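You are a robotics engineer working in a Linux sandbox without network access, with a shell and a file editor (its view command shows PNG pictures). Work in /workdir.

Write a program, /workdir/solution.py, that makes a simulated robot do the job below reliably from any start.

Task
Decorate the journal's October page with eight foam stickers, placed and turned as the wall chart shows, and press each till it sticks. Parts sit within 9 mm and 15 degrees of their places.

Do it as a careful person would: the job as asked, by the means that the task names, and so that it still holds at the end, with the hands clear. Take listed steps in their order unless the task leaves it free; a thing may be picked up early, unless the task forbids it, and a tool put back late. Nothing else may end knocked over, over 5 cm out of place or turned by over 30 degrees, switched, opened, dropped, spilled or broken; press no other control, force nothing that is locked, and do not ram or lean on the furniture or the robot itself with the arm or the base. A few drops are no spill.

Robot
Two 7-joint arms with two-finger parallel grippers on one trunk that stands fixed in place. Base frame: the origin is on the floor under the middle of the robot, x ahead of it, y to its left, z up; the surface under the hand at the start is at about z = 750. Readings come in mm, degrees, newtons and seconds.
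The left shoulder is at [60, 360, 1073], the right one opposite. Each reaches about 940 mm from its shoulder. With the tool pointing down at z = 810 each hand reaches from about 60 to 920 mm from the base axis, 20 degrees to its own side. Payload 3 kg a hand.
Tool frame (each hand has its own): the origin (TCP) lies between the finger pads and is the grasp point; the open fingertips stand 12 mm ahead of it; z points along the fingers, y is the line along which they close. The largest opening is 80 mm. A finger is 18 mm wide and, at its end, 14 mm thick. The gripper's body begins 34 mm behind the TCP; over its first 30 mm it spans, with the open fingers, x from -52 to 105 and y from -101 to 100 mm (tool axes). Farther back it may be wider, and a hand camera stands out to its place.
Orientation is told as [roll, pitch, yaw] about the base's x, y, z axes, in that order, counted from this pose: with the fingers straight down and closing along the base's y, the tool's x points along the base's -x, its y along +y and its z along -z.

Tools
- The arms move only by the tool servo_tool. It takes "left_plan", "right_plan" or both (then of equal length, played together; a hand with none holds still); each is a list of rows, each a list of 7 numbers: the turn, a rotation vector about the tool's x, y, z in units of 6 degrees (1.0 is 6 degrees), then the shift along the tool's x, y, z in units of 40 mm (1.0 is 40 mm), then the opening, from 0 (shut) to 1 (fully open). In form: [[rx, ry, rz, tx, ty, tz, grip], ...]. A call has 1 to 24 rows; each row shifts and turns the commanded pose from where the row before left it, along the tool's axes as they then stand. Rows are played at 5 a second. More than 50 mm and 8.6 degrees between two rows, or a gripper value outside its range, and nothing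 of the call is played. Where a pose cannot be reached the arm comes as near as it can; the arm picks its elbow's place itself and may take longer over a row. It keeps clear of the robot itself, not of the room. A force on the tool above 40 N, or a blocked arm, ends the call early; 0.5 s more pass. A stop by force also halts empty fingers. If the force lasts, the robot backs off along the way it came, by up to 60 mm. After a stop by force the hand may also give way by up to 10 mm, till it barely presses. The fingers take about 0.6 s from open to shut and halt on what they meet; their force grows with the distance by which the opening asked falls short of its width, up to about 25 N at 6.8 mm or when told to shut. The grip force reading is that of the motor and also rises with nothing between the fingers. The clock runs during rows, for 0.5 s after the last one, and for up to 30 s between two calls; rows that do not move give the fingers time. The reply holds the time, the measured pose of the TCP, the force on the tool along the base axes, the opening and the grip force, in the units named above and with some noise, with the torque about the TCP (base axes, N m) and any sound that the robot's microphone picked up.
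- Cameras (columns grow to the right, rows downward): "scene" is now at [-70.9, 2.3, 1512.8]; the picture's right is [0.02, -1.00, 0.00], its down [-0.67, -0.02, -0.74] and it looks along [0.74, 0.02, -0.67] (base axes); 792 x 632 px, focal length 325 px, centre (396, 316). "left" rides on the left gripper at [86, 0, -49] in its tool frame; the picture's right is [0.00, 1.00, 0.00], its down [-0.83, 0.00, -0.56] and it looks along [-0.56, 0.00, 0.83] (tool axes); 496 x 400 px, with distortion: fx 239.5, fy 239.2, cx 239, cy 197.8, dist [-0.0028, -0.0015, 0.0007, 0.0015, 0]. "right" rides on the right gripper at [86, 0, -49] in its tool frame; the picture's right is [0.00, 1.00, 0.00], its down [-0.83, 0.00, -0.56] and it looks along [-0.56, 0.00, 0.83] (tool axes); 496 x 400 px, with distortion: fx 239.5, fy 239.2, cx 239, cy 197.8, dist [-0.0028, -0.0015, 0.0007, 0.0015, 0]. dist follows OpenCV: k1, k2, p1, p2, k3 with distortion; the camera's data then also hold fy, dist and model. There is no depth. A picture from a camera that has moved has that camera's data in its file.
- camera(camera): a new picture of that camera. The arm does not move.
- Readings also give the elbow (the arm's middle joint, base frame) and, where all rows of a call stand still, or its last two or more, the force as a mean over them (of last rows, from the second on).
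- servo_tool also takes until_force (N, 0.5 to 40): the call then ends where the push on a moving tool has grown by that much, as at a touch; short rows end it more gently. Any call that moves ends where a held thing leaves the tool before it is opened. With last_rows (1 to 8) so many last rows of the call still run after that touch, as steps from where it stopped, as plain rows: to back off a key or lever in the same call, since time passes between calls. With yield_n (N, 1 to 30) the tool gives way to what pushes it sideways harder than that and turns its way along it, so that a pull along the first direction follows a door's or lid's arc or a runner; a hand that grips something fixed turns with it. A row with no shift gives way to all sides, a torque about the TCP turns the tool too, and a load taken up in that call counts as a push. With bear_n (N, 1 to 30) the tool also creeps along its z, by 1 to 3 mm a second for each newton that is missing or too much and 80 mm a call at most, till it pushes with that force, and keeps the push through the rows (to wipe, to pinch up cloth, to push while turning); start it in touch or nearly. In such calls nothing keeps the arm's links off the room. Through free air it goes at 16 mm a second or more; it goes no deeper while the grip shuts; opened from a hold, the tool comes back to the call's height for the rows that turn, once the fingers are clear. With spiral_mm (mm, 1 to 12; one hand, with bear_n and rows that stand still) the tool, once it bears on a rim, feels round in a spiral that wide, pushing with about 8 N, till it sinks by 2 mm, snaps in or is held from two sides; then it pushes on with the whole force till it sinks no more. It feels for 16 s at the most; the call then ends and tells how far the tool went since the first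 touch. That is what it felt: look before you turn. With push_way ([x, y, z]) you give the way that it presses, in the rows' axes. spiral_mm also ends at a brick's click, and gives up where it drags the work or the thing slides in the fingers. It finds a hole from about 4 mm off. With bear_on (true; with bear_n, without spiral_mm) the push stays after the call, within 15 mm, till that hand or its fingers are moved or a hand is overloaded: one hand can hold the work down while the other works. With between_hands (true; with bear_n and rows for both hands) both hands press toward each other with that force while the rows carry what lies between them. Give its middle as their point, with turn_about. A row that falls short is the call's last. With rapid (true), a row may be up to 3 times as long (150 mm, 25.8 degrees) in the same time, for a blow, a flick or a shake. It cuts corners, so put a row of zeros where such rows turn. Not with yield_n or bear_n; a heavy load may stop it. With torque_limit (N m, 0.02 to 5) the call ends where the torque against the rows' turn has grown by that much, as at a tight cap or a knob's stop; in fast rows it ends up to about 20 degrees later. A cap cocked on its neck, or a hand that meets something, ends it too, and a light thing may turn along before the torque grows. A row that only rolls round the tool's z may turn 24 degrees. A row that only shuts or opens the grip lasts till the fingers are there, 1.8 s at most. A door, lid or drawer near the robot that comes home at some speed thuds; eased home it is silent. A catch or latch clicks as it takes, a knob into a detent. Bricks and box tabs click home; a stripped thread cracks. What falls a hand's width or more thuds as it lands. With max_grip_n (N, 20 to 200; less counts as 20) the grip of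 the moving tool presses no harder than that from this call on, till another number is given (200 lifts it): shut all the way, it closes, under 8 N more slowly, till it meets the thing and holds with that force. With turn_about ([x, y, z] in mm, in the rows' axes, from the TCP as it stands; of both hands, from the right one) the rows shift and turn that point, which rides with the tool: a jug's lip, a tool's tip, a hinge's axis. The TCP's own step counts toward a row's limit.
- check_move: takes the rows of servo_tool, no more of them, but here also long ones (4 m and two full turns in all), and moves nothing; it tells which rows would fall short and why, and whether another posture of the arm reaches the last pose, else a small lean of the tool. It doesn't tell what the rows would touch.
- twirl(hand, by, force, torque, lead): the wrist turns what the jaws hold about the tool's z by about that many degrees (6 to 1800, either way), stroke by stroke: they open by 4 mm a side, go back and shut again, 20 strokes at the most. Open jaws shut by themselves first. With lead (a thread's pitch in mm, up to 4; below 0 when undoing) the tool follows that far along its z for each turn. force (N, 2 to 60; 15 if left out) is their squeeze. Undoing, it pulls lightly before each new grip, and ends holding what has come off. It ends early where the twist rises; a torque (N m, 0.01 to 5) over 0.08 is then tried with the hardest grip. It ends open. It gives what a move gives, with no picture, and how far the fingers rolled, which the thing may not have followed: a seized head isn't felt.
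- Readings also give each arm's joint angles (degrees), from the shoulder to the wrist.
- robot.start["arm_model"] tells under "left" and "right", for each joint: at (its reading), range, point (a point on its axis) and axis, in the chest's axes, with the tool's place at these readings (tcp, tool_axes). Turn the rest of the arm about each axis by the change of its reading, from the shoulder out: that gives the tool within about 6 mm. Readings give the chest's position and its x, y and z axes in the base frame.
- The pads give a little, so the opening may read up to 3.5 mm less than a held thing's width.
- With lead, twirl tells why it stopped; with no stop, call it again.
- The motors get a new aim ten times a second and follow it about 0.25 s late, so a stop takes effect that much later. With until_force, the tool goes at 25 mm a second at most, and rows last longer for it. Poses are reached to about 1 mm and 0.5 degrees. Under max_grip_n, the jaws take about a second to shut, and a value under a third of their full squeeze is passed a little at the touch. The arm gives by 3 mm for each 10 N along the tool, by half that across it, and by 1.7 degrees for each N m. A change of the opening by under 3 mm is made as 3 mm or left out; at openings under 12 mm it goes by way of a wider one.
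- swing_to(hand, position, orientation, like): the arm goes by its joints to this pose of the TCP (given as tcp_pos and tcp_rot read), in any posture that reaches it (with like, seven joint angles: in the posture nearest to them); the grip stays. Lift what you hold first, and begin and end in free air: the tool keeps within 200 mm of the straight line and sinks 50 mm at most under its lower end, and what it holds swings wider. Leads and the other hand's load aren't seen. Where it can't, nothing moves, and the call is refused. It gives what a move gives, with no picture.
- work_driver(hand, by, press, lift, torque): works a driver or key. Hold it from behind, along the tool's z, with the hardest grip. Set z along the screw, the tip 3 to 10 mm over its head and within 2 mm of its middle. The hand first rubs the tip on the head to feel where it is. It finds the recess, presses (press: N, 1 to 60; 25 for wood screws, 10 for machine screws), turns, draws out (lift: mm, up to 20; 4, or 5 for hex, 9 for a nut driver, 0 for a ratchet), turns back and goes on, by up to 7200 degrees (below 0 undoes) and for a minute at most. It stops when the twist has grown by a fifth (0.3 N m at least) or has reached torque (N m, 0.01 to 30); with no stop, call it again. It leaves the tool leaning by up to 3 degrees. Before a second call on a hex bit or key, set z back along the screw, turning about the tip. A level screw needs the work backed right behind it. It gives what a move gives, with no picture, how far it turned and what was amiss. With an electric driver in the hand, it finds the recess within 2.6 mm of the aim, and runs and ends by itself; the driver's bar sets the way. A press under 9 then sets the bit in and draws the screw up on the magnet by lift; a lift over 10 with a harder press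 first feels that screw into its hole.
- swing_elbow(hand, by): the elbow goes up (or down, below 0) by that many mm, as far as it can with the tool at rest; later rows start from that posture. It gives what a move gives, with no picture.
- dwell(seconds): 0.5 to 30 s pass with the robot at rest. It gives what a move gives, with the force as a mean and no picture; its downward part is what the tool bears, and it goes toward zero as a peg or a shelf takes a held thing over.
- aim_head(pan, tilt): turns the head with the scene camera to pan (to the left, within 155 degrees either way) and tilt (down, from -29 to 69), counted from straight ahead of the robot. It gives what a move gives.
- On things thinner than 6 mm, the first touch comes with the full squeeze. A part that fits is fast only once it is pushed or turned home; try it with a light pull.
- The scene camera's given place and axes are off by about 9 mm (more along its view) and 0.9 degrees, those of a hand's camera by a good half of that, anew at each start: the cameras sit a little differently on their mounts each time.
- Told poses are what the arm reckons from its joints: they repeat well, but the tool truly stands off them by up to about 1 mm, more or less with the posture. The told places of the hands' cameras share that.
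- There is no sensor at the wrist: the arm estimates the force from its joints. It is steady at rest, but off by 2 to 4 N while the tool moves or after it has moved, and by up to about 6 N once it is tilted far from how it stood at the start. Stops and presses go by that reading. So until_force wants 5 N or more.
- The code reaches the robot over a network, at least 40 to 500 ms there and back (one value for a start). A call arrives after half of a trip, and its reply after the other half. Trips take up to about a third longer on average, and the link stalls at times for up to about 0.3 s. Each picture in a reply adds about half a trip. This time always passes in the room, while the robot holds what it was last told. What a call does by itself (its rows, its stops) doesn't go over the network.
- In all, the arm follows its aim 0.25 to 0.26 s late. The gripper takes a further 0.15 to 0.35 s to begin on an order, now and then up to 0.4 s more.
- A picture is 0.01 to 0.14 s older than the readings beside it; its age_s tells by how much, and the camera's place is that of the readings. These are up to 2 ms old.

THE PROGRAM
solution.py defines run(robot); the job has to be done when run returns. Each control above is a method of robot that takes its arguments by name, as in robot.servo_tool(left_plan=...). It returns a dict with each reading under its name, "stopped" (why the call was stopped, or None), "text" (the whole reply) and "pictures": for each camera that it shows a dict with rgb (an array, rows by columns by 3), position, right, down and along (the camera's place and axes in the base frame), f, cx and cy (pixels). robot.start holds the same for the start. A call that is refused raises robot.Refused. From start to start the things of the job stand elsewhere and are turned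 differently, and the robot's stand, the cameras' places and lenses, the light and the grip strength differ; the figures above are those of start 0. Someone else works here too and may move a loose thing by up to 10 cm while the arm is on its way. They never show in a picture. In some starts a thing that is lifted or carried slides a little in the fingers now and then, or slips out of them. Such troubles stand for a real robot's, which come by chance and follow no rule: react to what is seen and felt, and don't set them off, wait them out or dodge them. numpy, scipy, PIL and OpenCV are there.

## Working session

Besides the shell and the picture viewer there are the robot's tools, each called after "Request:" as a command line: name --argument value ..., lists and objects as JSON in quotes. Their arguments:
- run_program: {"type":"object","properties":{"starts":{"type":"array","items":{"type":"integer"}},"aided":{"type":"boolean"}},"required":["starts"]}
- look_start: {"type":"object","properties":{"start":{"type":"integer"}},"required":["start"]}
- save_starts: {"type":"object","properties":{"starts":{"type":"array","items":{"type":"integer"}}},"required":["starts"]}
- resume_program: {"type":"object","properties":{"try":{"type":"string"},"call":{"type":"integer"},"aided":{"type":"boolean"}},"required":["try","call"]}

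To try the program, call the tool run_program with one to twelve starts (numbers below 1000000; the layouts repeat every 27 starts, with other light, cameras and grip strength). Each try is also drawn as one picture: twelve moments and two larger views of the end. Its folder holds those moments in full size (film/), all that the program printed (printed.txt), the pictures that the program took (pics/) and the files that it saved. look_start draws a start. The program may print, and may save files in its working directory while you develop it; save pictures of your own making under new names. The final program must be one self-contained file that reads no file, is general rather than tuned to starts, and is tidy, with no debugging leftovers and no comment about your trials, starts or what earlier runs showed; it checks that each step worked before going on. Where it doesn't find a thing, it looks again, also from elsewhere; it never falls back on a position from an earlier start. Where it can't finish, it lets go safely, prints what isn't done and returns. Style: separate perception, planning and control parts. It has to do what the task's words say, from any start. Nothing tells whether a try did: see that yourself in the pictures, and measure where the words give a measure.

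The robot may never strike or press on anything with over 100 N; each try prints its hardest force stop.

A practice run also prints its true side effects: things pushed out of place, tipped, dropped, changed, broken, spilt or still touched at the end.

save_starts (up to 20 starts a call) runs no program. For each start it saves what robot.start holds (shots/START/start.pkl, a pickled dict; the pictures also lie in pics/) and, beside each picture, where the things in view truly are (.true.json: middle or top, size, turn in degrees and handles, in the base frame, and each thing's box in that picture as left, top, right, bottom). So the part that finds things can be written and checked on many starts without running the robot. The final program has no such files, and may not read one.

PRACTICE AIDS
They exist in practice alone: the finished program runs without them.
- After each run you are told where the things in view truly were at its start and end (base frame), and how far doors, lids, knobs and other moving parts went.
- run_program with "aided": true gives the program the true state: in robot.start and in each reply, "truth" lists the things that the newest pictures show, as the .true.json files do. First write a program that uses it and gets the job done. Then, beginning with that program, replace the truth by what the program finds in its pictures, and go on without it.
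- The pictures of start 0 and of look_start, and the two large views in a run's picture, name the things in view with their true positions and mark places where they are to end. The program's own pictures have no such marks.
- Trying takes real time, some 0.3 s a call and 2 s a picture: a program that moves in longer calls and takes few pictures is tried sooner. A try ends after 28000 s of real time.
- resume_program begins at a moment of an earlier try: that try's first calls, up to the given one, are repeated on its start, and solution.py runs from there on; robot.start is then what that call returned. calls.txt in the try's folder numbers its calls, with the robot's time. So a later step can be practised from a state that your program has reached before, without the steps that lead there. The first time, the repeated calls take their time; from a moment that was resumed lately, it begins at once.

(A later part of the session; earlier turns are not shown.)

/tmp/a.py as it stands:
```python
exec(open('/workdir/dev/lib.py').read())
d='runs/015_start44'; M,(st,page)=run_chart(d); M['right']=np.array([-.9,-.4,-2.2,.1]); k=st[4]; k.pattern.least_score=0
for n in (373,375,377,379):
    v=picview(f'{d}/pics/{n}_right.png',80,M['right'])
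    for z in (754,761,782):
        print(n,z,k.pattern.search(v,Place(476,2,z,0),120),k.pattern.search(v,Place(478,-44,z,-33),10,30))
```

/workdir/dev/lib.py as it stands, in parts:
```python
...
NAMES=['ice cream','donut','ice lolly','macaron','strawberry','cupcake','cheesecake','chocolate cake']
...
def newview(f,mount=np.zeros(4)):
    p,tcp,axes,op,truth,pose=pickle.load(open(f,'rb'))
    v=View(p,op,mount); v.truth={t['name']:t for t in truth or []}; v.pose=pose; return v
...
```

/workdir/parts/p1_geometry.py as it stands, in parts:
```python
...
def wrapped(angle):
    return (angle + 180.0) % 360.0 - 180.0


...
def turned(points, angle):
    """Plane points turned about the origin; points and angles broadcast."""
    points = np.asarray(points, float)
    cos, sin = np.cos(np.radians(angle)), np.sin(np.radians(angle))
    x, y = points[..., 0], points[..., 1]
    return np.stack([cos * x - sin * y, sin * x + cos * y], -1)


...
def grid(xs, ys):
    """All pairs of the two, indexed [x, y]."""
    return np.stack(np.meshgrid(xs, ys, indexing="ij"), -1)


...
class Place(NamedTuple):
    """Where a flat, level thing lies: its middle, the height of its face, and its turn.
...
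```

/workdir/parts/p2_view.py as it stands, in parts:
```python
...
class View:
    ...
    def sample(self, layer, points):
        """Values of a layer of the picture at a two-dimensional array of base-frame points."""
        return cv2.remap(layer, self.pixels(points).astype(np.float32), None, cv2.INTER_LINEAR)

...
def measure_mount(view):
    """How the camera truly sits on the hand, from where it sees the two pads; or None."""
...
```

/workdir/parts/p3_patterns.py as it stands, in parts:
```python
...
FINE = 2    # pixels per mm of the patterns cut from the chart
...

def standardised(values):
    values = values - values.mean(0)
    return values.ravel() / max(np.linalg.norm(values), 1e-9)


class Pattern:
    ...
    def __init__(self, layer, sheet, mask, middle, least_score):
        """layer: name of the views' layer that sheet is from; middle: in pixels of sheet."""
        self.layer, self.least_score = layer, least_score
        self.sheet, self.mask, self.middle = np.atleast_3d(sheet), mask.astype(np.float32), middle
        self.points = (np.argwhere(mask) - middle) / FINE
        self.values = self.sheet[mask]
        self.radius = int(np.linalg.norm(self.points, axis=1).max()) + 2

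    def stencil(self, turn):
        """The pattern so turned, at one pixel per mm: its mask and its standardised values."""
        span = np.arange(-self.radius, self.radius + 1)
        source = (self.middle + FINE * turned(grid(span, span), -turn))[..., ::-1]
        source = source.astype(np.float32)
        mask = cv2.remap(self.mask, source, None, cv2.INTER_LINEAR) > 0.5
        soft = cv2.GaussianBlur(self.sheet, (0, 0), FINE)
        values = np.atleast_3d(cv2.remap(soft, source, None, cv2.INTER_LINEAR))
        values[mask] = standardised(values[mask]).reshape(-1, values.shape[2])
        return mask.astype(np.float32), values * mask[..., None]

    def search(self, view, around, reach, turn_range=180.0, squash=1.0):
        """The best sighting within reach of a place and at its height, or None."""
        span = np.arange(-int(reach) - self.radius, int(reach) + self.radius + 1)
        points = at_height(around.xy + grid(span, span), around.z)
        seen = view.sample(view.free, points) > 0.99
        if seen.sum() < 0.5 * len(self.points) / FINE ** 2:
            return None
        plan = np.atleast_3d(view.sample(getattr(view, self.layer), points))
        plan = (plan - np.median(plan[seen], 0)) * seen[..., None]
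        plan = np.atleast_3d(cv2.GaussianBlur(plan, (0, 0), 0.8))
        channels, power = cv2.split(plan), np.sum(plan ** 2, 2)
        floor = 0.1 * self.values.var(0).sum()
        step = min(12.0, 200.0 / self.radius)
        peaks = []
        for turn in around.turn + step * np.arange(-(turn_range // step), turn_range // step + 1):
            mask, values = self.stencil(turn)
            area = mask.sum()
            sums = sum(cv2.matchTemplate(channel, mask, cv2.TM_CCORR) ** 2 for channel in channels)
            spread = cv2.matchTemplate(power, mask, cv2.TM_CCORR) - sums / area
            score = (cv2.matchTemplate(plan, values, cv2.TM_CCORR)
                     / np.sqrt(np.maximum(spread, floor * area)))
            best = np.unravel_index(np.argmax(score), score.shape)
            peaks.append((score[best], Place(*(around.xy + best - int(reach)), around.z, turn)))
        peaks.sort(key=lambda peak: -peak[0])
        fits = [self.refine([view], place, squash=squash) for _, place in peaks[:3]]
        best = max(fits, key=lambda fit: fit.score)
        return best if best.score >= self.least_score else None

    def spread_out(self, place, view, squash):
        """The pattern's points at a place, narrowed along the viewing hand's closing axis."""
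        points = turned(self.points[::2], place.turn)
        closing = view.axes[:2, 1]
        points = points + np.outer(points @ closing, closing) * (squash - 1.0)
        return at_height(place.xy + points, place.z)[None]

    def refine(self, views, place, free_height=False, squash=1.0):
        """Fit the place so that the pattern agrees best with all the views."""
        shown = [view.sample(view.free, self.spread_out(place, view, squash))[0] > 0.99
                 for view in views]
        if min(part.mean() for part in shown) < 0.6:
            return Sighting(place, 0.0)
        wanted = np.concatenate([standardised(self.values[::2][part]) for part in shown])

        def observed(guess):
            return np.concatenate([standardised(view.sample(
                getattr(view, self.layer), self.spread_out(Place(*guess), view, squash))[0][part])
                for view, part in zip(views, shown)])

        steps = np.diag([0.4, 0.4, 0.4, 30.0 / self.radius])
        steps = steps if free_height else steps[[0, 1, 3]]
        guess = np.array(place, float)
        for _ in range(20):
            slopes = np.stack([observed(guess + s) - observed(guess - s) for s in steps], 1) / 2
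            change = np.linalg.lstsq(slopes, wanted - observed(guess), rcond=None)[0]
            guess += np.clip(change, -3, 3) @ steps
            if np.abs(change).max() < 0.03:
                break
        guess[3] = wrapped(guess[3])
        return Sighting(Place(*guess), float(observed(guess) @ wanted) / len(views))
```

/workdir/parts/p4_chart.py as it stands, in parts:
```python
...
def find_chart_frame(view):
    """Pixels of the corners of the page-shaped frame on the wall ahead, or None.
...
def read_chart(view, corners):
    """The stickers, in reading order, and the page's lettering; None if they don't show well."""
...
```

```bash
cd /workdir && cp parts/p3_patterns.py view/p3_old.py && python3 - <<'E'
s=open('parts/p3_patterns.py').read()
s=s.replace('''def standardised(values):
    values = values - values.mean(0)
    return values.ravel() / max(np.linalg.norm(values), 1e-9)
''','''def ground_shapes(rim):
    """Unit columns for what a match ignores: an even tint, and the ground showing at the rim."""
    return np.linalg.qr(np.stack([np.ones_like(rim), rim], 1))[0]


def standardised(values, ignored):
    values = values - ignored @ (ignored.T @ values)
    return values / max(np.linalg.norm(values), 1e-9)
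''')
s=s.replace('''        self.values = self.sheet[mask]
''','''        self.values = self.sheet[mask]
        self.rim = np.float32(np.exp(-ndimage.distance_transform_edt(mask) / FINE))
''')
a=s.index('    def stencil'); b=s.index('    def search')
s=s[:a]+'''    def stencil(self, turn):
        """The pattern so turned, at one pixel per mm: its mask, its values, and what to ignore."""
        span = np.arange(-self.radius, self.radius + 1)
        source = np.float32(self.middle + FINE * turned(grid(span, span), -turn))[..., ::-1].copy()
        soft = cv2.GaussianBlur(self.sheet, (0, 0), FINE)
        mask, rim, values = (cv2.remap(layer, source, None, cv2.INTER_LINEAR)
                             for layer in (self.mask, self.rim, soft))
        mask, values = mask > 0.5, np.atleast_3d(values)
        ignored = np.zeros((*mask.shape, 2), np.float32)
        ignored[mask] = ground_shapes(rim[mask])
        values[mask] = standardised(values[mask], ignored[mask])
        return np.float32(mask), values * mask[..., None], cv2.split(ignored)

'''+s[b:]
s=s.replace('''            mask, values = self.stencil(turn)
            area = mask.sum()
            sums = sum(cv2.matchTemplate(channel, mask, cv2.TM_CCORR) ** 2 for channel in channels)
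            spread = cv2.matchTemplate(power, mask, cv2.TM_CCORR) - sums / area
            score = (cv2.matchTemplate(plan, values, cv2.TM_CCORR)
                     / np.sqrt(np.maximum(spread, floor * area)))
''','''            mask, values, ignored = self.stencil(turn)
            spread = cv2.matchTemplate(power, mask, cv2.TM_CCORR) - sum(
                cv2.matchTemplate(*pair, cv2.TM_CCORR) ** 2 for pair in product(channels, ignored))
            score = (cv2.matchTemplate(plan, values, cv2.TM_CCORR)
                     / np.sqrt(np.maximum(spread, floor * mask.sum())))
''')
s=s.replace('''        wanted = np.concatenate([standardised(self.values[::2][part]) for part in shown])

        def observed(guess):
            return np.concatenate([standardised(view.sample(
                getattr(view, self.layer), self.spread_out(Place(*guess), view, squash))[0][part])
                for view, part in zip(views, shown)])

''','''        ignored = [ground_shapes(self.rim[self.mask > 0][::2][part]) for part in shown]

        def joined(samples):
            return np.concatenate([standardised(values[part], shapes).ravel()
                                   for values, part, shapes in zip(samples, shown, ignored)])

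        def observed(guess):
            return joined(view.sample(getattr(view, self.layer),
                                      self.spread_out(Place(*guess), view, squash))[0]
                          for view in views)

        wanted = joined([self.values[::2]] * len(views))
''')
open('parts/p3_patterns.py','w').write(s)
E
python3 /tmp/a.py | sed -e 's/np.float64//g' -e 's/\(\.[0-9][0-9]\)[0-9]*/\1/g' -e 's/Sighting(place=Place//g'; cat dev/t_match.py
```

```text
373 754 (x=(477.51), y=(-46.05), z=(754.0), turn=(-33.17)), score=0.83) (x=(477.51), y=(-46.05), z=(754.0), turn=(-33.14)), score=0.83)
373 761 (x=(477.48), y=(-45.67), z=(761.0), turn=(-32.79)), score=0.76) (x=(477.47), y=(-45.67), z=(761.0), turn=(-32.74)), score=0.76)
373 782 (x=(571.71), y=(20.17), z=(782.0), turn=(91.68)), score=0.52) (x=(477.39), y=(-44.54), z=(782.0), turn=(-31.70)), score=0.52)
375 754 (x=(477.47), y=(-46.51), z=(754.0), turn=(-32.85)), score=0.80) (x=(477.47), y=(-46.50), z=(754.0), turn=(-32.84)), score=0.80)
375 761 (x=(477.41), y=(-46.34), z=(761.0), turn=(-32.68)), score=0.76) (x=(477.41), y=(-46.34), z=(761.0), turn=(-32.68)), score=0.76)
375 782 (x=(477.31), y=(-45.85), z=(782.0), turn=(-32.18)), score=0.60) (x=(477.31), y=(-45.85), z=(782.0), turn=(-32.16)), score=0.60)
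377 754 (x=(477.45), y=(-46.92), z=(754.0), turn=(-32.55)), score=0.72) (x=(477.45), y=(-46.92), z=(754.0), turn=(-32.55)), score=0.72)
377 761 (x=(477.44), y=(-50.77), z=(761.0), turn=(-32.41)), score=0.68) (x=(477.44), y=(-50.77), z=(761.0), turn=(-32.46)), score=0.68)
377 782 (x=(477.41), y=(-62.31), z=(782.0), turn=(-32.43)), score=0.54) (x=(475.31), y=(-44.67), z=(782.0), turn=(-90.37)), score=0.36)
379 754 (x=(597.52), y=(41.26), z=(754.0), turn=(-165.88)), score=0.51) None
379 761 (x=(594.90), y=(42.64), z=(761.0), turn=(-168.09)), score=0.50) None
379 782 (x=(585.79), y=(47.75), z=(782.0), turn=(-168.52)), score=0.48) None
exec(open('/workdir/dev/lib.py').read())
import time
np.set_printoptions(linewidth=200,suppress=True,precision=2)
for s in STARTS:
    v,c,(st,page)=chart_of(s)
    for name in ('rackA','rackB'):
        v=oldview(f'runs/010_start{s}/{name}.pkl','right'); T=[v.truth.get('foam %s sticker'%n) for n in NAMES]
        mid=np.array(v.truth['foam cheesecake sticker']['centre'],float); t0=time.time(); out=[]
        for k,t in zip(st,T):
            k.pattern.least_score=0
            r=k.pattern.search(v,Place(mid[0],mid[1],782,0),100)
            out.append('%.2f(%3.0f%3.0f%4.0f)'%(r.score,*(r.place.xy-t['centre'][:2]),wrapped(r.place.turn-t['yaw']-90)))
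        print(s,name[-1],' '.join(out),'%.1fs'%(time.time()-t0))
    out=[]
    for name in ('surveyL','pageL'):
        v=oldview(f'runs/010_start{s}/{name}.pkl','left'); t0=time.time(); page.least_score=0
        r=page.search(v,Place(600,230,757.2,0),200,45); out.append('%.2f %s %.1fs'%(r.score,np.round(r.place,1),time.time()-t0))
    print('   page',*out, v.truth['bullet journal']['centre'] if 'bullet journal' in v.truth else '', measure_mount(oldview(f'runs/010_start{s}/chartA.pkl','left')))
```

```bash
cd /workdir && cat > dev/t_match2.py <<'E'
exec(open('/workdir/dev/lib.py').read())
if len(sys.argv)>1: exec(open(sys.argv[1]).read())
DT=[-10,0,20,0,0,-20,0,20]
T_=[[] for _ in range(8)]; F_=[[] for _ in range(8)]; E=[]
for s in (0,2,3,19,21):
    d=f'runs/011_start{s}/'; mL=measure_mount(newview(d+'wallL.pkl')); mR=measure_mount(newview(d+'wallR.pkl'))
    v=newview(d+'chart.pkl',mL); st,page=read_chart(v,find_chart_frame(v))
    T={}
    for n in ['calR0','scanR0']: T.update(newview(d+n+'.pkl').truth)
    for n in ['scanR0','calR0','calR2']:
        v=newview(d+n+'.pkl',mR)
        for j,k in enumerate(st):
            k.pattern.least_score=0; fs=[]
            for i,nm in enumerate(NAMES):
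                t=T['foam %s sticker'%nm]
                r=k.pattern.search(v,Place(*t['centre'][:2],782,0),14)
                if not r: continue
                if i==j:
                    T_[j].append(r.score); o=turned(k.outline,DT[j]); E.append([*(r.place.xy+turned((o.min(0)+o.max(0))/2,t['yaw']+90)-t['centre'][:2]),wrapped(r.place.turn-t['yaw']-90-DT[j])])
                else: fs.append(r.score)
            F_[j].append(max(fs))
    page.least_score=0
    print(s,'page',[round(page.search(newview(d+n+'.pkl',mL),Place(620,230,757.2,0),150,20).score,2) for n in ('scanL0','calL0','calL3','calL5')])
for j in range(8): print(NAMES[j],'true',np.sort(T_[j])[[0,1,2,7]],'false',np.sort(F_[j])[-3:])
print(np.percentile(np.abs(E),[50,90,97],axis=0))
E
python3 dev/t_match2.py > /tmp/n.txt & python3 dev/t_match2.py view/p3_old.py > /tmp/o.txt; wait; cat /tmp/o.txt /tmp/n.txt
```

```text
0 page [0.88, 0.95, 0.92, 0.96]
2 page [0.9, 0.96, 0.94, 0.98]
3 page [0.9, 0.95, 0.94, 0.82]
19 page [0.9, 0.95, 0.92, 0.95]
21 page [0.9, 0.96, 0.94, 0.92]
ice cream true [0.87 0.91 0.92 0.94] false [0.53 0.54 0.54]
donut true [0.88 0.91 0.91 0.94] false [0.61 0.61 0.63]
ice lolly true [0.88 0.91 0.93 0.96] false [0.67 0.72 0.72]
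macaron true [0.82 0.85 0.88 0.91] false [0.64 0.64 0.65]
strawberry true [0.8  0.82 0.82 0.87] false [0.57 0.57 0.59]
cupcake true [0.84 0.92 0.94 0.97] false [0.63 0.64 0.65]
cheesecake true [0.84 0.87 0.91 0.94] false [0.6  0.62 0.63]
chocolate cake true [0.78 0.84 0.84 0.87] false [0.49 0.49 0.51]
[[1.4  0.81 0.4 ]
 [3.82 2.38 1.12]
 [4.21 2.85 1.74]]
0 page [0.85, 0.94, 0.9, 0.95]
2 page [0.89, 0.95, 0.93, 0.97]
3 page [0.89, 0.94, 0.93, 0.78]
19 page [0.88, 0.94, 0.89, 0.93]
21 page [0.89, 0.95, 0.93, 0.91]
ice cream true [0.88 0.91 0.92 0.95] false [0.54 0.54 0.54]
donut true [0.81 0.86 0.86 0.91] false [0.53 0.53 0.53]
ice lolly true [0.85 0.89 0.9  0.95] false [0.66 0.68 0.68]
macaron true [0.78 0.82 0.85 0.9 ] false [0.6  0.61 0.61]
strawberry true [0.76 0.79 0.8  0.84] false [0.62 0.63 0.65]
cupcake true [0.79 0.9  0.91 0.96] false [0.71 0.72 0.74]
cheesecake true [0.68 0.73 0.82 0.87] false [0.62 0.63 0.64]
chocolate cake true [0.58 0.68 0.7  0.77] false [0.58 0.58 0.63]
[[1.42 0.83 0.46]
 [3.81 2.38 1.27]
 [4.26 2.87 1.62]]
```

```bash
cd /workdir && wc -l parts/* && cat build.sh && cat parts/p0_head* parts/p1_geometry* parts/p2_view*
```

```text
   46 parts/p0_head.py
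  107 parts/p1_geometry.py
  146 parts/p2_view.py
  112 parts/p3_patterns.py
  131 parts/p4_chart.py
   89 parts/p5_desk.py
  334 parts/p6_planning.py
  131 parts/p7_control.py
  502 parts/p8_job.py
 1598 total
#!/bin/bash
cd /workdir; cat parts/p*.py > solution.py
for f in "$@"; do cat dev/$f.py >> solution.py; done
python3 -m py_compile solution.py && wc -l solution.py
"""Decorate the journal's October page with foam stickers, as the wall chart shows.

The chart is read with a hand camera: it gives the look, outline and place of every sticker
and the lettering by which the page is recognised. Each sticker is then found, gripped by its
edges, laid on the page, measured, pressed, and nudged to see that it holds.

Lengths are in mm, angles in degrees, forces in N; places are in the base frame unless said
otherwise. The parts of this file: geometry, perception, planning, control, and the job.
"""

from dataclasses import dataclass
from functools import cached_property
from itertools import chain, product
from typing import NamedTuple

import cv2
import numpy as np
from scipy import ndimage
from scipy.optimize import least_squares
from scipy.spatial import cKDTree
from scipy.spatial.transform import Rotation

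HANDS = ("left", "right")
STICKER_COUNT = 8

# The things of the job.
TABLE_Z = 750.0
PAGE_SIZE = np.array([210.0, 140.0])   # from bottom to top, and across
PAGE_Z = TABLE_Z + 7.0                 # face of the page
RAIL_Z = TABLE_Z + 28.0                # top of the rack's rails
RAIL_WIDTH = 12.0
RACK_FLOOR_Z = TABLE_Z + 8.0
THICKNESS = 4.0                        # of a sticker
BORDER = 1.5                           # white rim of a sticker around what is seen of its print

# The gripper, in tool axes.
FULL_OPENING = 80.0
TIP_REACH = 12.0                       # fingertips ahead of the TCP
FINGER_HALF_WIDTH = 9.0
FINGER_THICKNESS = 14.0
CAMERA_AT = np.array([86.0, 0.0, -49.2])
CAMERA_SLANT = 34.2                    # between the camera's view and the fingers


class Failure(Exception):
    """A step could not be done; the text says why."""


# ---------------------------------------------------------------------------------------------
# Geometry
# ---------------------------------------------------------------------------------------------

def wrapped(angle):
    return (angle + 180.0) % 360.0 - 180.0


def heading(angle):
    """Level unit vectors at these angles from the x axis."""
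    return np.stack([np.cos(np.radians(angle)), np.sin(np.radians(angle))], -1)


def bearing(vector):
    return np.degrees(np.arctan2(vector[..., 1], vector[..., 0]))


def turned(points, angle):
    """Plane points turned about the origin; points and angles broadcast."""
    points = np.asarray(points, float)
    cos, sin = np.cos(np.radians(angle)), np.sin(np.radians(angle))
    x, y = points[..., 0], points[..., 1]
    return np.stack([cos * x - sin * y, sin * x + cos * y], -1)


def at_height(points, z):
    points = np.asarray(points, float)
    return np.concatenate([points, np.broadcast_to(z, points.shape[:-1])[..., None]], -1)


def unit(vectors):
    return vectors / np.maximum(np.linalg.norm(vectors, axis=-1, keepdims=True), 1e-9)


def grid(xs, ys):
    """All pairs of the two, indexed [x, y]."""
    return np.stack(np.meshgrid(xs, ys, indexing="ij"), -1)


def disc(diameter):
    return cv2.getStructuringElement(cv2.MORPH_ELLIPSE, (int(diameter) | 1,) * 2)


class Place(NamedTuple):
    """Where a flat, level thing lies: its middle, the height of its face, and its turn.

    The thing's own x axis points to its top as the chart shows it, its y axis to its left.
    """
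    x: float
    y: float
    z: float
    turn: float

    @property
    def xy(self):
        return np.array([self.x, self.y])

    def outward(self, points):
        """Plane points in the thing's own axes -> in the axes that the place is given in."""
        return self.xy + turned(points, self.turn)

    def inward(self, points):
        return turned(np.asarray(points) - self.xy, -self.turn)

    def carrying(self, other):
        """The place of a thing that is given relative to this one."""
        return Place(*self.outward(other.xy), self.z + other.z, self.turn + other.turn)

    def relative_to(self, frame):
        return Place(*frame.inward(self.xy), self.z - frame.z, wrapped(self.turn - frame.turn))

    def offset_from(self, other):
        """Level distance and difference in turn."""
        return np.linalg.norm(self.xy - other.xy), abs(wrapped(self.turn - other.turn))


# A hand's pose is an array [x, y, z, yaw, tilt]: the TCP, the turn about the vertical, and the
# lean about the closing axis, which so stays level. A positive tilt raises the hand's camera.

def tool_axes(poses):
    """Matrices whose columns are the tool's x, y and z axes."""
    yaw, tilt = np.radians(poses[..., 3]), np.radians(poses[..., 4])
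    cos_y, sin_y, cos_t, sin_t = np.cos(yaw), np.sin(yaw), np.cos(tilt), np.sin(tilt)
    return np.stack([np.stack([-cos_y * cos_t, -sin_y * cos_t, sin_t], -1),
                     np.stack([-sin_y, cos_y, 0 * yaw], -1),
                     np.stack([-cos_y * sin_t, -sin_y * sin_t, -cos_t], -1)], -1)


def hand_place(pose):
    """The level frame that rides with a hand: its y axis is the closing axis."""
    return Place(*pose[:4])


def raised(pose, by):
    return pose + [0.0, 0.0, by, 0.0, 0.0]


def tip_depth(tilt):
    """How far the fingers' lowest edge lies under the TCP."""
    tilt = np.radians(np.abs(tilt))
    return TIP_REACH * np.cos(tilt) + FINGER_HALF_WIDTH * np.sin(tilt)


def box_corners(low, high):
    return np.array(list(product(*zip(low, high))), float)


# ---------------------------------------------------------------------------------------------
# Perception: pictures
# ---------------------------------------------------------------------------------------------

class View:
    """A picture of a hand camera, with the pose of the tool that it was taken from."""

    def __init__(self, picture, opening, mount):
        """mount: how the camera sits off its told place; a shift in tool axes, and a roll."""
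        self.picture, self.opening = picture, opening
        self.rgb = np.asarray(picture["rgb"], np.float32)
        self.lens = np.array([[picture["f"], 0, picture["cx"]],
                              [0, picture.get("fy", picture["f"]), picture["cy"]], [0, 0, 1]])
        self.distortion = np.array(picture.get("dist", np.zeros(5)), float)
        told = unit(np.array([picture["right"], picture["down"], picture["along"]], float))
        cos, sin = heading(CAMERA_SLANT)
        self.axes = told.T @ [[0, 1, 0], [-cos, 0, -sin], [-sin, 0, cos]]
        self.tcp = picture["position"] - self.axes @ CAMERA_AT
        self.eye = self.from_tool(CAMERA_AT + mount[:3])
        self.camera_axes = Rotation.from_euler("z", mount[3], degrees=True).as_matrix() @ told

    def with_mount(self, mount):
        return View(self.picture, self.opening, mount)

    def from_tool(self, points):
        return self.tcp + points @ self.axes.T

    def pixels(self, points):
        """Column and row of base-frame points; far outside for what lies beside or behind."""
        local = (points - self.eye) @ self.camera_axes.T
        depth = np.maximum(local[..., 2], 0.3 * np.linalg.norm(local, axis=-1))
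        x, y = local[..., 0] / depth, local[..., 1] / depth
        k1, k2, p1, p2, k3 = self.distortion
        r2 = np.minimum(x * x + y * y, 2.0)
        gain = 1 + r2 * (k1 + r2 * (k2 + r2 * k3))
        x, y = (x * gain + 2 * p1 * x * y + p2 * (r2 + 2 * x * x),
                y * gain + 2 * p2 * x * y + p1 * (r2 + 2 * y * y))
        pixels = np.stack([x, y], -1) * np.diag(self.lens)[:2] + self.lens[:2, 2]
        return np.where(local[..., 2:] > 0, pixels, -1e4)

    def rays(self, pixels):
        """Base-frame directions of pixels, of length 1 along the camera's view."""
        flat = cv2.undistortPoints(np.asarray(pixels, float).reshape(-1, 1, 2), self.lens,
                                   self.distortion)
        return at_height(flat[:, 0], 1.0) @ self.camera_axes

    def on_level(self, pixels, z):
        rays = self.rays(pixels)
        return (self.eye + rays * (z - self.eye[2]) / np.minimum(rays[:, 2:], -1e-3))[:, :2]

    def sample(self, layer, points):
        """Values of a layer of the picture at a two-dimensional array of base-frame points."""
        return cv2.remap(layer, self.pixels(points).astype(np.float32), None, cv2.INTER_LINEAR)

    @cached_property
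    def free(self):
        """1 where the hand's own fingers don't hide the scene."""
        free = np.ones(self.rgb.shape[:2], np.float32)
        inner = self.opening / 2
        pad = box_corners((-9.5, inner - 0.5, -11), (9.5, inner + 15, TIP_REACH + 0.5))
        shank = np.r_[box_corners((-9.5, inner + 3, -8), (9.5, inner + 17, -8)),
                      box_corners((-11, inner - 1, -40), (11, inner + 27, -40))]
        for side, part in product((-1, 1), (pad, shank)):
            corners = self.pixels(self.from_tool(part * [1, side, 1]))
            cv2.fillConvexPoly(free, cv2.convexHull(np.round(corners).astype(np.int32)), 0.0)
        return free

    @cached_property
    def logs(self):
        """Logarithms of red, green and blue: shade and colour cast only add to them."""
        return np.log(cv2.GaussianBlur(self.rgb, (0, 0), 0.6) + 10.0)

    @cached_property
    def colour(self):
        """Red against green, yellow against blue, and brightness."""
        mix = np.float32([[1.0, -1.0, 0.0], [0.5, 0.5, -1.0], [0.2, 0.2, 0.2]])
        return self.logs @ mix.T

    @cached_property
    def ink(self):
        """How much darker than their surroundings thin strokes are."""
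        ink = cv2.morphologyEx(self.logs[..., :2].mean(2), cv2.MORPH_BLACKHAT, disc(11))
        return cv2.GaussianBlur(ink, (0, 0), 0.7)


def first_edge(profile):
    """Where a profile that starts on a light ground first drops, to a fraction of a pixel."""
    drops = np.maximum(-np.diff(np.log(profile + 10.0)), 0.0)
    peak = int(np.argmax(drops > 0.4 * drops.max()))
    while peak + 1 < len(drops) and drops[peak + 1] > drops[peak]:
        peak += 1
    around = np.arange(max(peak - 2, 0), min(peak + 2, len(drops)))
    return np.average(around + 0.5, weights=np.maximum(-np.diff(profile)[around], 1e-6))


def pad_marks(view, side):
    """Column of a black pad's innermost bump and row of its front edge, or None.

    The fingers must be open and seen against something evenly light.
    """
    grey = cv2.GaussianBlur(view.rgb.mean(2), (0, 0), 0.6)
    middle = view.pixels(view.from_tool(np.array([0.0, side * (view.opening / 2 + 3), 2.0])))
    left, top = np.maximum(np.round(middle - 55).astype(int), 0)
    window = grey[top:top + 110, left:left + 110]
    black, light = np.percentile(window, [4, 70])
    dark = (window < black + 0.3 * (light - black)).astype(np.uint8)
    count, labels, stats, _ = cv2.connectedComponentsWithStats(
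        cv2.morphologyEx(dark, cv2.MORPH_OPEN, disc(7)))
    if light < 2 * black or count < 2:
        return None
    rows, columns = np.nonzero(labels == 1 + np.argmax(stats[1:, cv2.CC_STAT_AREA]))
    rows, columns = rows + top, columns + left
    if not 1000 < len(rows) < 5000:
        return None
    front, start = rows.min(), side * (np.min(side * columns) - 12)
    across = grey[front + 14:front + 30, start + side * np.arange(20)]
    bump = np.sort([first_edge(profile) for profile in across])[2:8].mean()
    front_column = int(np.median(columns[rows <= front + 2]))
    along = grey[front - 8:front + 6, front_column - 4:front_column + 5].mean(1)
    ground = np.r_[across[:, :4].ravel(), along[:3]]
    if np.ptp(ground) > 0.2 * ground.mean():
        return None
    return start + side * bump, front - 8 + first_edge(along)


PAD_BUMP = np.array([-6.0, -2.1, 4.0])     # tool axes; y counts from the half opening
PAD_FRONT = np.array([9.0, 5.0, 9.3])


def measure_mount(view):
    """How the camera truly sits on the hand, from where it sees the two pads; or None."""
    marks = {side: pad_marks(view, side) for side in (-1, 1)}
    if None in marks.values():
        return None

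    def misfit(mount):
        trial, errors = view.with_mount(mount), []
        for side, seen in marks.items():
            points = (np.array([PAD_BUMP, PAD_FRONT]) + [0, view.opening / 2, 0]) * [1, side, 1]
            errors.extend(np.diag(trial.pixels(view.from_tool(points))) - seen)
        return errors

    mount = least_squares(misfit, np.zeros(4)).x
    return mount if np.linalg.norm(mount[:3]) < 16 and abs(mount[3]) < 3 else None
```

```bash
cd /workdir && cat parts/p3_patterns* && diff parts/p3_patterns.py view/p3_old.py; cat parts/p4_chart*
```

```text
# ---------------------------------------------------------------------------------------------
# Perception: finding known flat pictures
# ---------------------------------------------------------------------------------------------

FINE = 2    # pixels per mm of the patterns cut from the chart


class Sighting(NamedTuple):
    place: Place
    score: float    # correlation with the pattern; 1 is a perfect match


def ground_shapes(rim):
    """Unit columns for what a match ignores: an even tint, and the ground showing at the rim."""
    return np.linalg.qr(np.stack([np.ones_like(rim), rim], 1))[0]


def standardised(values, ignored):
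    values = values - ignored @ (ignored.T @ values)
    return values / max(np.linalg.norm(values), 1e-9)


class Pattern:
    """A flat picture of known size, cut from the chart, that can be looked for in views."""

    def __init__(self, layer, sheet, mask, middle, least_score):
        """layer: name of the views' layer that sheet is from; middle: in pixels of sheet."""
        self.layer, self.least_score = layer, least_score
        self.sheet, self.mask, self.middle = np.atleast_3d(sheet), mask.astype(np.float32), middle
        self.points = (np.argwhere(mask) - middle) / FINE
        self.values = self.sheet[mask]
        self.rim = np.float32(np.exp(-ndimage.distance_transform_edt(mask) / FINE))
        self.radius = int(np.linalg.norm(self.points, axis=1).max()) + 2

    def stencil(self, turn):
        """The pattern so turned, at one pixel per mm: its mask, its values, and what to ignore."""
        span = np.arange(-self.radius, self.radius + 1)
        source = np.float32(self.middle + FINE * turned(grid(span, span), -turn))[..., ::-1].copy()
        soft = cv2.GaussianBlur(self.sheet, (0, 0), FINE)
        mask, rim, values = (cv2.remap(layer, source, None, cv2.INTER_LINEAR)
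                             for layer in (self.mask, self.rim, soft))
        mask, values = mask > 0.5, np.atleast_3d(values)
        ignored = np.zeros((*mask.shape, 2), np.float32)
        ignored[mask] = ground_shapes(rim[mask])
        values[mask] = standardised(values[mask], ignored[mask])
        return np.float32(mask), values * mask[..., None], cv2.split(ignored)

    def search(self, view, around, reach, turn_range=180.0, squash=1.0):
        """The best sighting within reach of a place and at its height, or None."""
        span = np.arange(-int(reach) - self.radius, int(reach) + self.radius + 1)
        points = at_height(around.xy + grid(span, span), around.z)
        seen = view.sample(view.free, points) > 0.99
        if seen.sum() < 0.5 * len(self.points) / FINE ** 2:
            return None
        plan = np.atleast_3d(view.sample(getattr(view, self.layer), points))
        plan = (plan - np.median(plan[seen], 0)) * seen[..., None]
        plan = np.atleast_3d(cv2.GaussianBlur(plan, (0, 0), 0.8))
        channels, power = cv2.split(plan), np.sum(plan ** 2, 2)
        floor = 0.1 * self.values.var(0).sum()
        step = min(12.0, 200.0 / self.radius)
        peaks = []
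        for turn in around.turn + step * np.arange(-(turn_range // step), turn_range // step + 1):
            mask, values, ignored = self.stencil(turn)
            spread = cv2.matchTemplate(power, mask, cv2.TM_CCORR) - sum(
                cv2.matchTemplate(*pair, cv2.TM_CCORR) ** 2 for pair in product(channels, ignored))
            score = (cv2.matchTemplate(plan, values, cv2.TM_CCORR)
                     / np.sqrt(np.maximum(spread, floor * mask.sum())))
            best = np.unravel_index(np.argmax(score), score.shape)
            peaks.append((score[best], Place(*(around.xy + best - int(reach)), around.z, turn)))
        peaks.sort(key=lambda peak: -peak[0])
        fits = [self.refine([view], place, squash=squash) for _, place in peaks[:3]]
        best = max(fits, key=lambda fit: fit.score)
        return best if best.score >= self.least_score else None

    def spread_out(self, place, view, squash):
        """The pattern's points at a place, narrowed along the viewing hand's closing axis."""
        points = turned(self.points[::2], place.turn)
        closing = view.axes[:2, 1]
        points = points + np.outer(points @ closing, closing) * (squash - 1.0)
        return at_height(place.xy + points, place.z)[None]

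    def refine(self, views, place, free_height=False, squash=1.0):
        """Fit the place so that the pattern agrees best with all the views."""
        shown = [view.sample(view.free, self.spread_out(place, view, squash))[0] > 0.99
                 for view in views]
        if min(part.mean() for part in shown) < 0.6:
            return Sighting(place, 0.0)
        ignored = [ground_shapes(self.rim[self.mask > 0][::2][part]) for part in shown]

        def joined(samples):
            return np.concatenate([standardised(values[part], shapes).ravel()
                                   for values, part, shapes in zip(samples, shown, ignored)])

        def observed(guess):
            return joined(view.sample(getattr(view, self.layer),
                                      self.spread_out(Place(*guess), view, squash))[0]
                          for view in views)

        wanted = joined([self.values[::2]] * len(views))
        steps = np.diag([0.4, 0.4, 0.4, 30.0 / self.radius])
        steps = steps if free_height else steps[[0, 1, 3]]
        guess = np.array(place, float)
        for _ in range(20):
            slopes = np.stack([observed(guess + s) - observed(guess - s) for s in steps], 1) / 2
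            change = np.linalg.lstsq(slopes, wanted - observed(guess), rcond=None)[0]
            guess += np.clip(change, -3, 3) @ steps
            if np.abs(change).max() < 0.03:
                break
        guess[3] = wrapped(guess[3])
        return Sighting(Place(*guess), float(observed(guess) @ wanted) / len(views))
15,22c15,17
< def ground_shapes(rim):
<     """Unit columns for what a match ignores: an even tint, and the ground showing at the rim."""
<     return np.linalg.qr(np.stack([np.ones_like(rim), rim], 1))[0]
< 
< 
< def standardised(values, ignored):
<     values = values - ignored @ (ignored.T @ values)
<     return values / max(np.linalg.norm(values), 1e-9)
---
> def standardised(values):
>     values = values - values.mean(0)
>     return values.ravel() / max(np.linalg.norm(values), 1e-9)
34d28
<         self.rim = np.float32(np.exp(-ndimage.distance_transform_edt(mask) / FINE))
38c32
<         """The pattern so turned, at one pixel per mm: its mask, its values, and what to ignore."""
---
>         """The pattern so turned, at one pixel per mm: its mask and its standardised values."""
40c34,36
<         source = np.float32(self.middle + FINE * turned(grid(span, span), -turn))[..., ::-1].copy()
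---
>         source = (self.middle + FINE * turned(grid(span, span), -turn))[..., ::-1]
>         source = source.astype(np.float32)
>         mask = cv2.remap(self.mask, source, None, cv2.INTER_LINEAR) > 0.5
42,48c38,40
<         mask, rim, values = (cv2.remap(layer, source, None, cv2.INTER_LINEAR)
<                              for layer in (self.mask, self.rim, soft))
<         mask, values = mask > 0.5, np.atleast_3d(values)
<         ignored = np.zeros((*mask.shape, 2), np.float32)
<         ignored[mask] = ground_shapes(rim[mask])
<         values[mask] = standardised(values[mask], ignored[mask])
<         return np.float32(mask), values * mask[..., None], cv2.split(ignored)
---
>         values = np.atleast_3d(cv2.remap(soft, source, None, cv2.INTER_LINEAR))
>         values[mask] = standardised(values[mask]).reshape(-1, values.shape[2])
>         return mask.astype(np.float32), values * mask[..., None]
65,67c57,60
<             mask, values, ignored = self.stencil(turn)
<             spread = cv2.matchTemplate(power, mask, cv2.TM_CCORR) - sum(
<                 cv2.matchTemplate(*pair, cv2.TM_CCORR) ** 2 for pair in product(channels, ignored))
---
>             mask, values = self.stencil(turn)
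>             area = mask.sum()
>             sums = sum(cv2.matchTemplate(channel, mask, cv2.TM_CCORR) ** 2 for channel in channels)
>             spread = cv2.matchTemplate(power, mask, cv2.TM_CCORR) - sums / area
69c62
<                      / np.sqrt(np.maximum(spread, floor * mask.sum())))
---
>                      / np.sqrt(np.maximum(spread, floor * area)))
90,94c83
<         ignored = [ground_shapes(self.rim[self.mask > 0][::2][part]) for part in shown]
< 
<         def joined(samples):
<             return np.concatenate([standardised(values[part], shapes).ravel()
<                                    for values, part, shapes in zip(samples, shown, ignored)])
---
>         wanted = np.concatenate([standardised(self.values[::2][part]) for part in shown])
97,99c86,88
<             return joined(view.sample(getattr(view, self.layer),
<                                       self.spread_out(Place(*guess), view, squash))[0]
<                           for view in views)
---
>             return np.concatenate([standardised(view.sample(
>                 getattr(view, self.layer), self.spread_out(Place(*guess), view, squash))[0][part])
>                 for view, part in zip(views, shown)])
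101d89
<         wanted = joined([self.values[::2]] * len(views))


# ---------------------------------------------------------------------------------------------
# Perception: the wall chart
# ---------------------------------------------------------------------------------------------

FRAME_MARGIN = 1.0    # from the page's edge to the middle of the line drawn around it


@dataclass(eq=False)
class Sticker:
    name: str
    pattern: Pattern
    outline: np.ndarray     # closely spaced points of its convex outline, in its own axes
    goal: Place             # relative to the page


def sharpened_corners(corners, ink):
    """Corners of a four-sided frame, from lines fitted along the middle of its strokes."""
    lines, offsets = [], np.arange(-5, 5.01, 0.25)
    for start, end in zip(corners, np.roll(corners, -1, 0)):
        normal = turned(unit(end - start), 90)
        along = start + np.linspace(0.08, 0.92, 40)[:, None] * (end - start)
        across = (along[:, None] + offsets[:, None] * normal).astype(np.float32)
        depth = cv2.remap(ink, across, None, cv2.INTER_LINEAR)
        weight = np.maximum(depth - 0.5 * depth.max(1, keepdims=True), 1e-9)
        stroke = along + np.outer(weight @ offsets / weight.sum(1), normal)
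        dx, dy, x, y = cv2.fitLine(np.float32(stroke), cv2.DIST_HUBER, 0.3, 0.01, 0.01).ravel()
        lines.append(np.cross([x, y, 1], [x + dx, y + dy, 1]))
    crossings = np.cross(np.roll(lines, 1, 0), lines)
    return crossings[:, :2] / crossings[:, 2:]


def find_chart_frame(view):
    """Pixels of the corners of the page-shaped frame on the wall ahead, or None.

    Their order: bottom right, top right, top left, bottom left.
    """
    for level in (0.2, 0.14, 0.1, 0.07, 0.05):
        blank = (view.ink < level).astype(np.uint8)
        for contour in cv2.findContours(blank, cv2.RETR_LIST, cv2.CHAIN_APPROX_SIMPLE)[0]:
            hull = cv2.convexHull(contour)
            if not max(2500, 0.85 * cv2.contourArea(hull)) < cv2.contourArea(contour) < 1e5:
                continue
            corners = cv2.approxPolyDP(hull, 0.03 * cv2.arcLength(hull, True), True)[:, 0]
            if len(corners) != 4:
                continue
            corners = sharpened_corners(corners.astype(float), view.ink)
            rays = view.rays(corners)
            on_wall = rays[:, [2, 1]] / rays[:, :1]
            order = np.argsort(bearing(on_wall - on_wall.mean(0)))
            sides = np.linalg.norm(on_wall[order] - np.roll(on_wall[order], -1, 0), axis=1)
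            if abs(sides[::2].sum() / sides[1::2].sum() - PAGE_SIZE[0] / PAGE_SIZE[1]) < 0.12:
                return corners[order]
    return None


def triangulate(views, pixels):
    """The points that several views show at these pixels."""
    directions = unit(np.array([view.rays(seen) for view, seen in zip(views, pixels)]))
    across = np.eye(3) - directions[..., None] * directions[..., None, :]
    eyes = np.array([view.eye for view in views])[:, None, :, None]
    return np.linalg.solve(across.sum(0), (across @ eyes).sum(0))[..., 0]


def flattened(layer, corners):
    """What lies within the chart's frame, indexed by the page's own x and y."""
    rows, columns = (PAGE_SIZE * FINE).astype(int)
    low, high = -FRAME_MARGIN * FINE - 0.5, (PAGE_SIZE + FRAME_MARGIN) * FINE - 0.5
    target = np.float32([[low, low], [low, high[0]], [high[1], high[0]], [high[1], low]])
    warp = cv2.getPerspectiveTransform(np.float32(corners), target)
    return cv2.warpPerspective(layer, warp, (columns, rows), flags=cv2.INTER_CUBIC)


def printed_area(colour, ink):
    """Where the flattened chart differs from its bare, unevenly lit paper."""
    colour = cv2.GaussianBlur(colour, (0, 0), 0.5 * FINE)
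    inside = np.zeros(ink.shape, bool)
    inside[3 * FINE:-3 * FINE, 3 * FINE:-3 * FINE] = True
    tint = np.linalg.norm(colour[..., :2] - np.median(colour[..., :2], (0, 1)), axis=2)
    bold = ((tint > 0.15) | (ink > 0.2)).astype(np.uint8)
    bare = np.float32(inside & (cv2.dilate(bold, disc(6 * FINE)) == 0))
    weight = cv2.GaussianBlur(bare, (0, 0), 5 * FINE)[..., None] + 1e-12
    paper = cv2.GaussianBlur(colour * bare[..., None], (0, 0), 5 * FINE) / weight
    contrast = np.linalg.norm(colour - paper, axis=2)
    nearby = cv2.dilate(contrast, disc(3 * FINE))
    return inside & (contrast > np.maximum(0.075, 0.4 * np.minimum(nearby, 0.6)))


def convex_outline(points, margin):
    """Points about half a mm apart on the convex hull of some points, grown by a margin."""
    ring = margin * heading(np.arange(0.0, 360.0, 15.0))
    hull = cv2.convexHull(np.float32(points))[:, 0]
    hull = cv2.convexHull(np.float32(hull[:, None] + ring).reshape(-1, 2))[:, 0]
    loop = np.r_[hull, hull[:1]]
    run = np.r_[0, np.cumsum(np.linalg.norm(np.diff(loop, axis=0), axis=1))]
    stations = np.arange(0, run[-1], 0.5)
    return np.stack([np.interp(stations, run, loop[:, axis]) for axis in (0, 1)], 1)


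def read_chart(view, corners):
    """The stickers, in reading order, and the page's lettering; None if they don't show well."""
    colour, ink = flattened(view.colour, corners), flattened(view.ink, corners)
    page_middle = (np.array(ink.shape) - 1) / 2
    printed = printed_area(colour, ink)
    joined = cv2.morphologyEx(printed.astype(np.uint8), cv2.MORPH_CLOSE, disc(2.5 * FINE))
    shapes, count = ndimage.label(joined, np.ones((3, 3)))
    lettering, found = np.zeros(ink.shape, np.uint8), []
    for shape in (shapes == label for label in range(1, count + 1)):
        if ndimage.distance_transform_edt(shape).max() > 5 * FINE:
            found.append(ndimage.binary_fill_holes(shape))
        elif shape.sum() > 15 * FINE ** 2:
            lettering |= shape
    if len(found) != STICKER_COUNT or not lettering.any():
        return None
    stickers = []
    for shape in found:
        near = cv2.dilate(shape.astype(np.uint8), disc(8 * FINE)) > 0
        shape |= printed & near & (lettering == 0)
        middle = np.argwhere(shape).mean(0)
        mask = cv2.dilate(shape.astype(np.uint8), disc(2 * FINE)) > 0
        goal = Place(*(middle - page_middle) / FINE, THICKNESS, 0.0)
        down, across = PAGE_SIZE / 2 - goal.xy
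        stickers.append(Sticker(
            f"the sticker for {across:.0f} mm from the page's left and {down:.0f} mm from its top",
            Pattern("colour", colour, mask, middle, least_score=0.7),
            convex_outline((np.argwhere(shape) - middle) / FINE, BORDER), goal))
    stickers.sort(key=lambda sticker: -sticker.goal.x - 0.3 * sticker.goal.y)
    beside_stickers = cv2.dilate(np.uint8(np.any(found, 0)), disc(8 * FINE)) > 0
    mask = (cv2.dilate(lettering, disc(7 * FINE)) > 0) & ~beside_stickers
    return stickers, Pattern("ink", ink, mask, page_middle, least_score=0.6)
```

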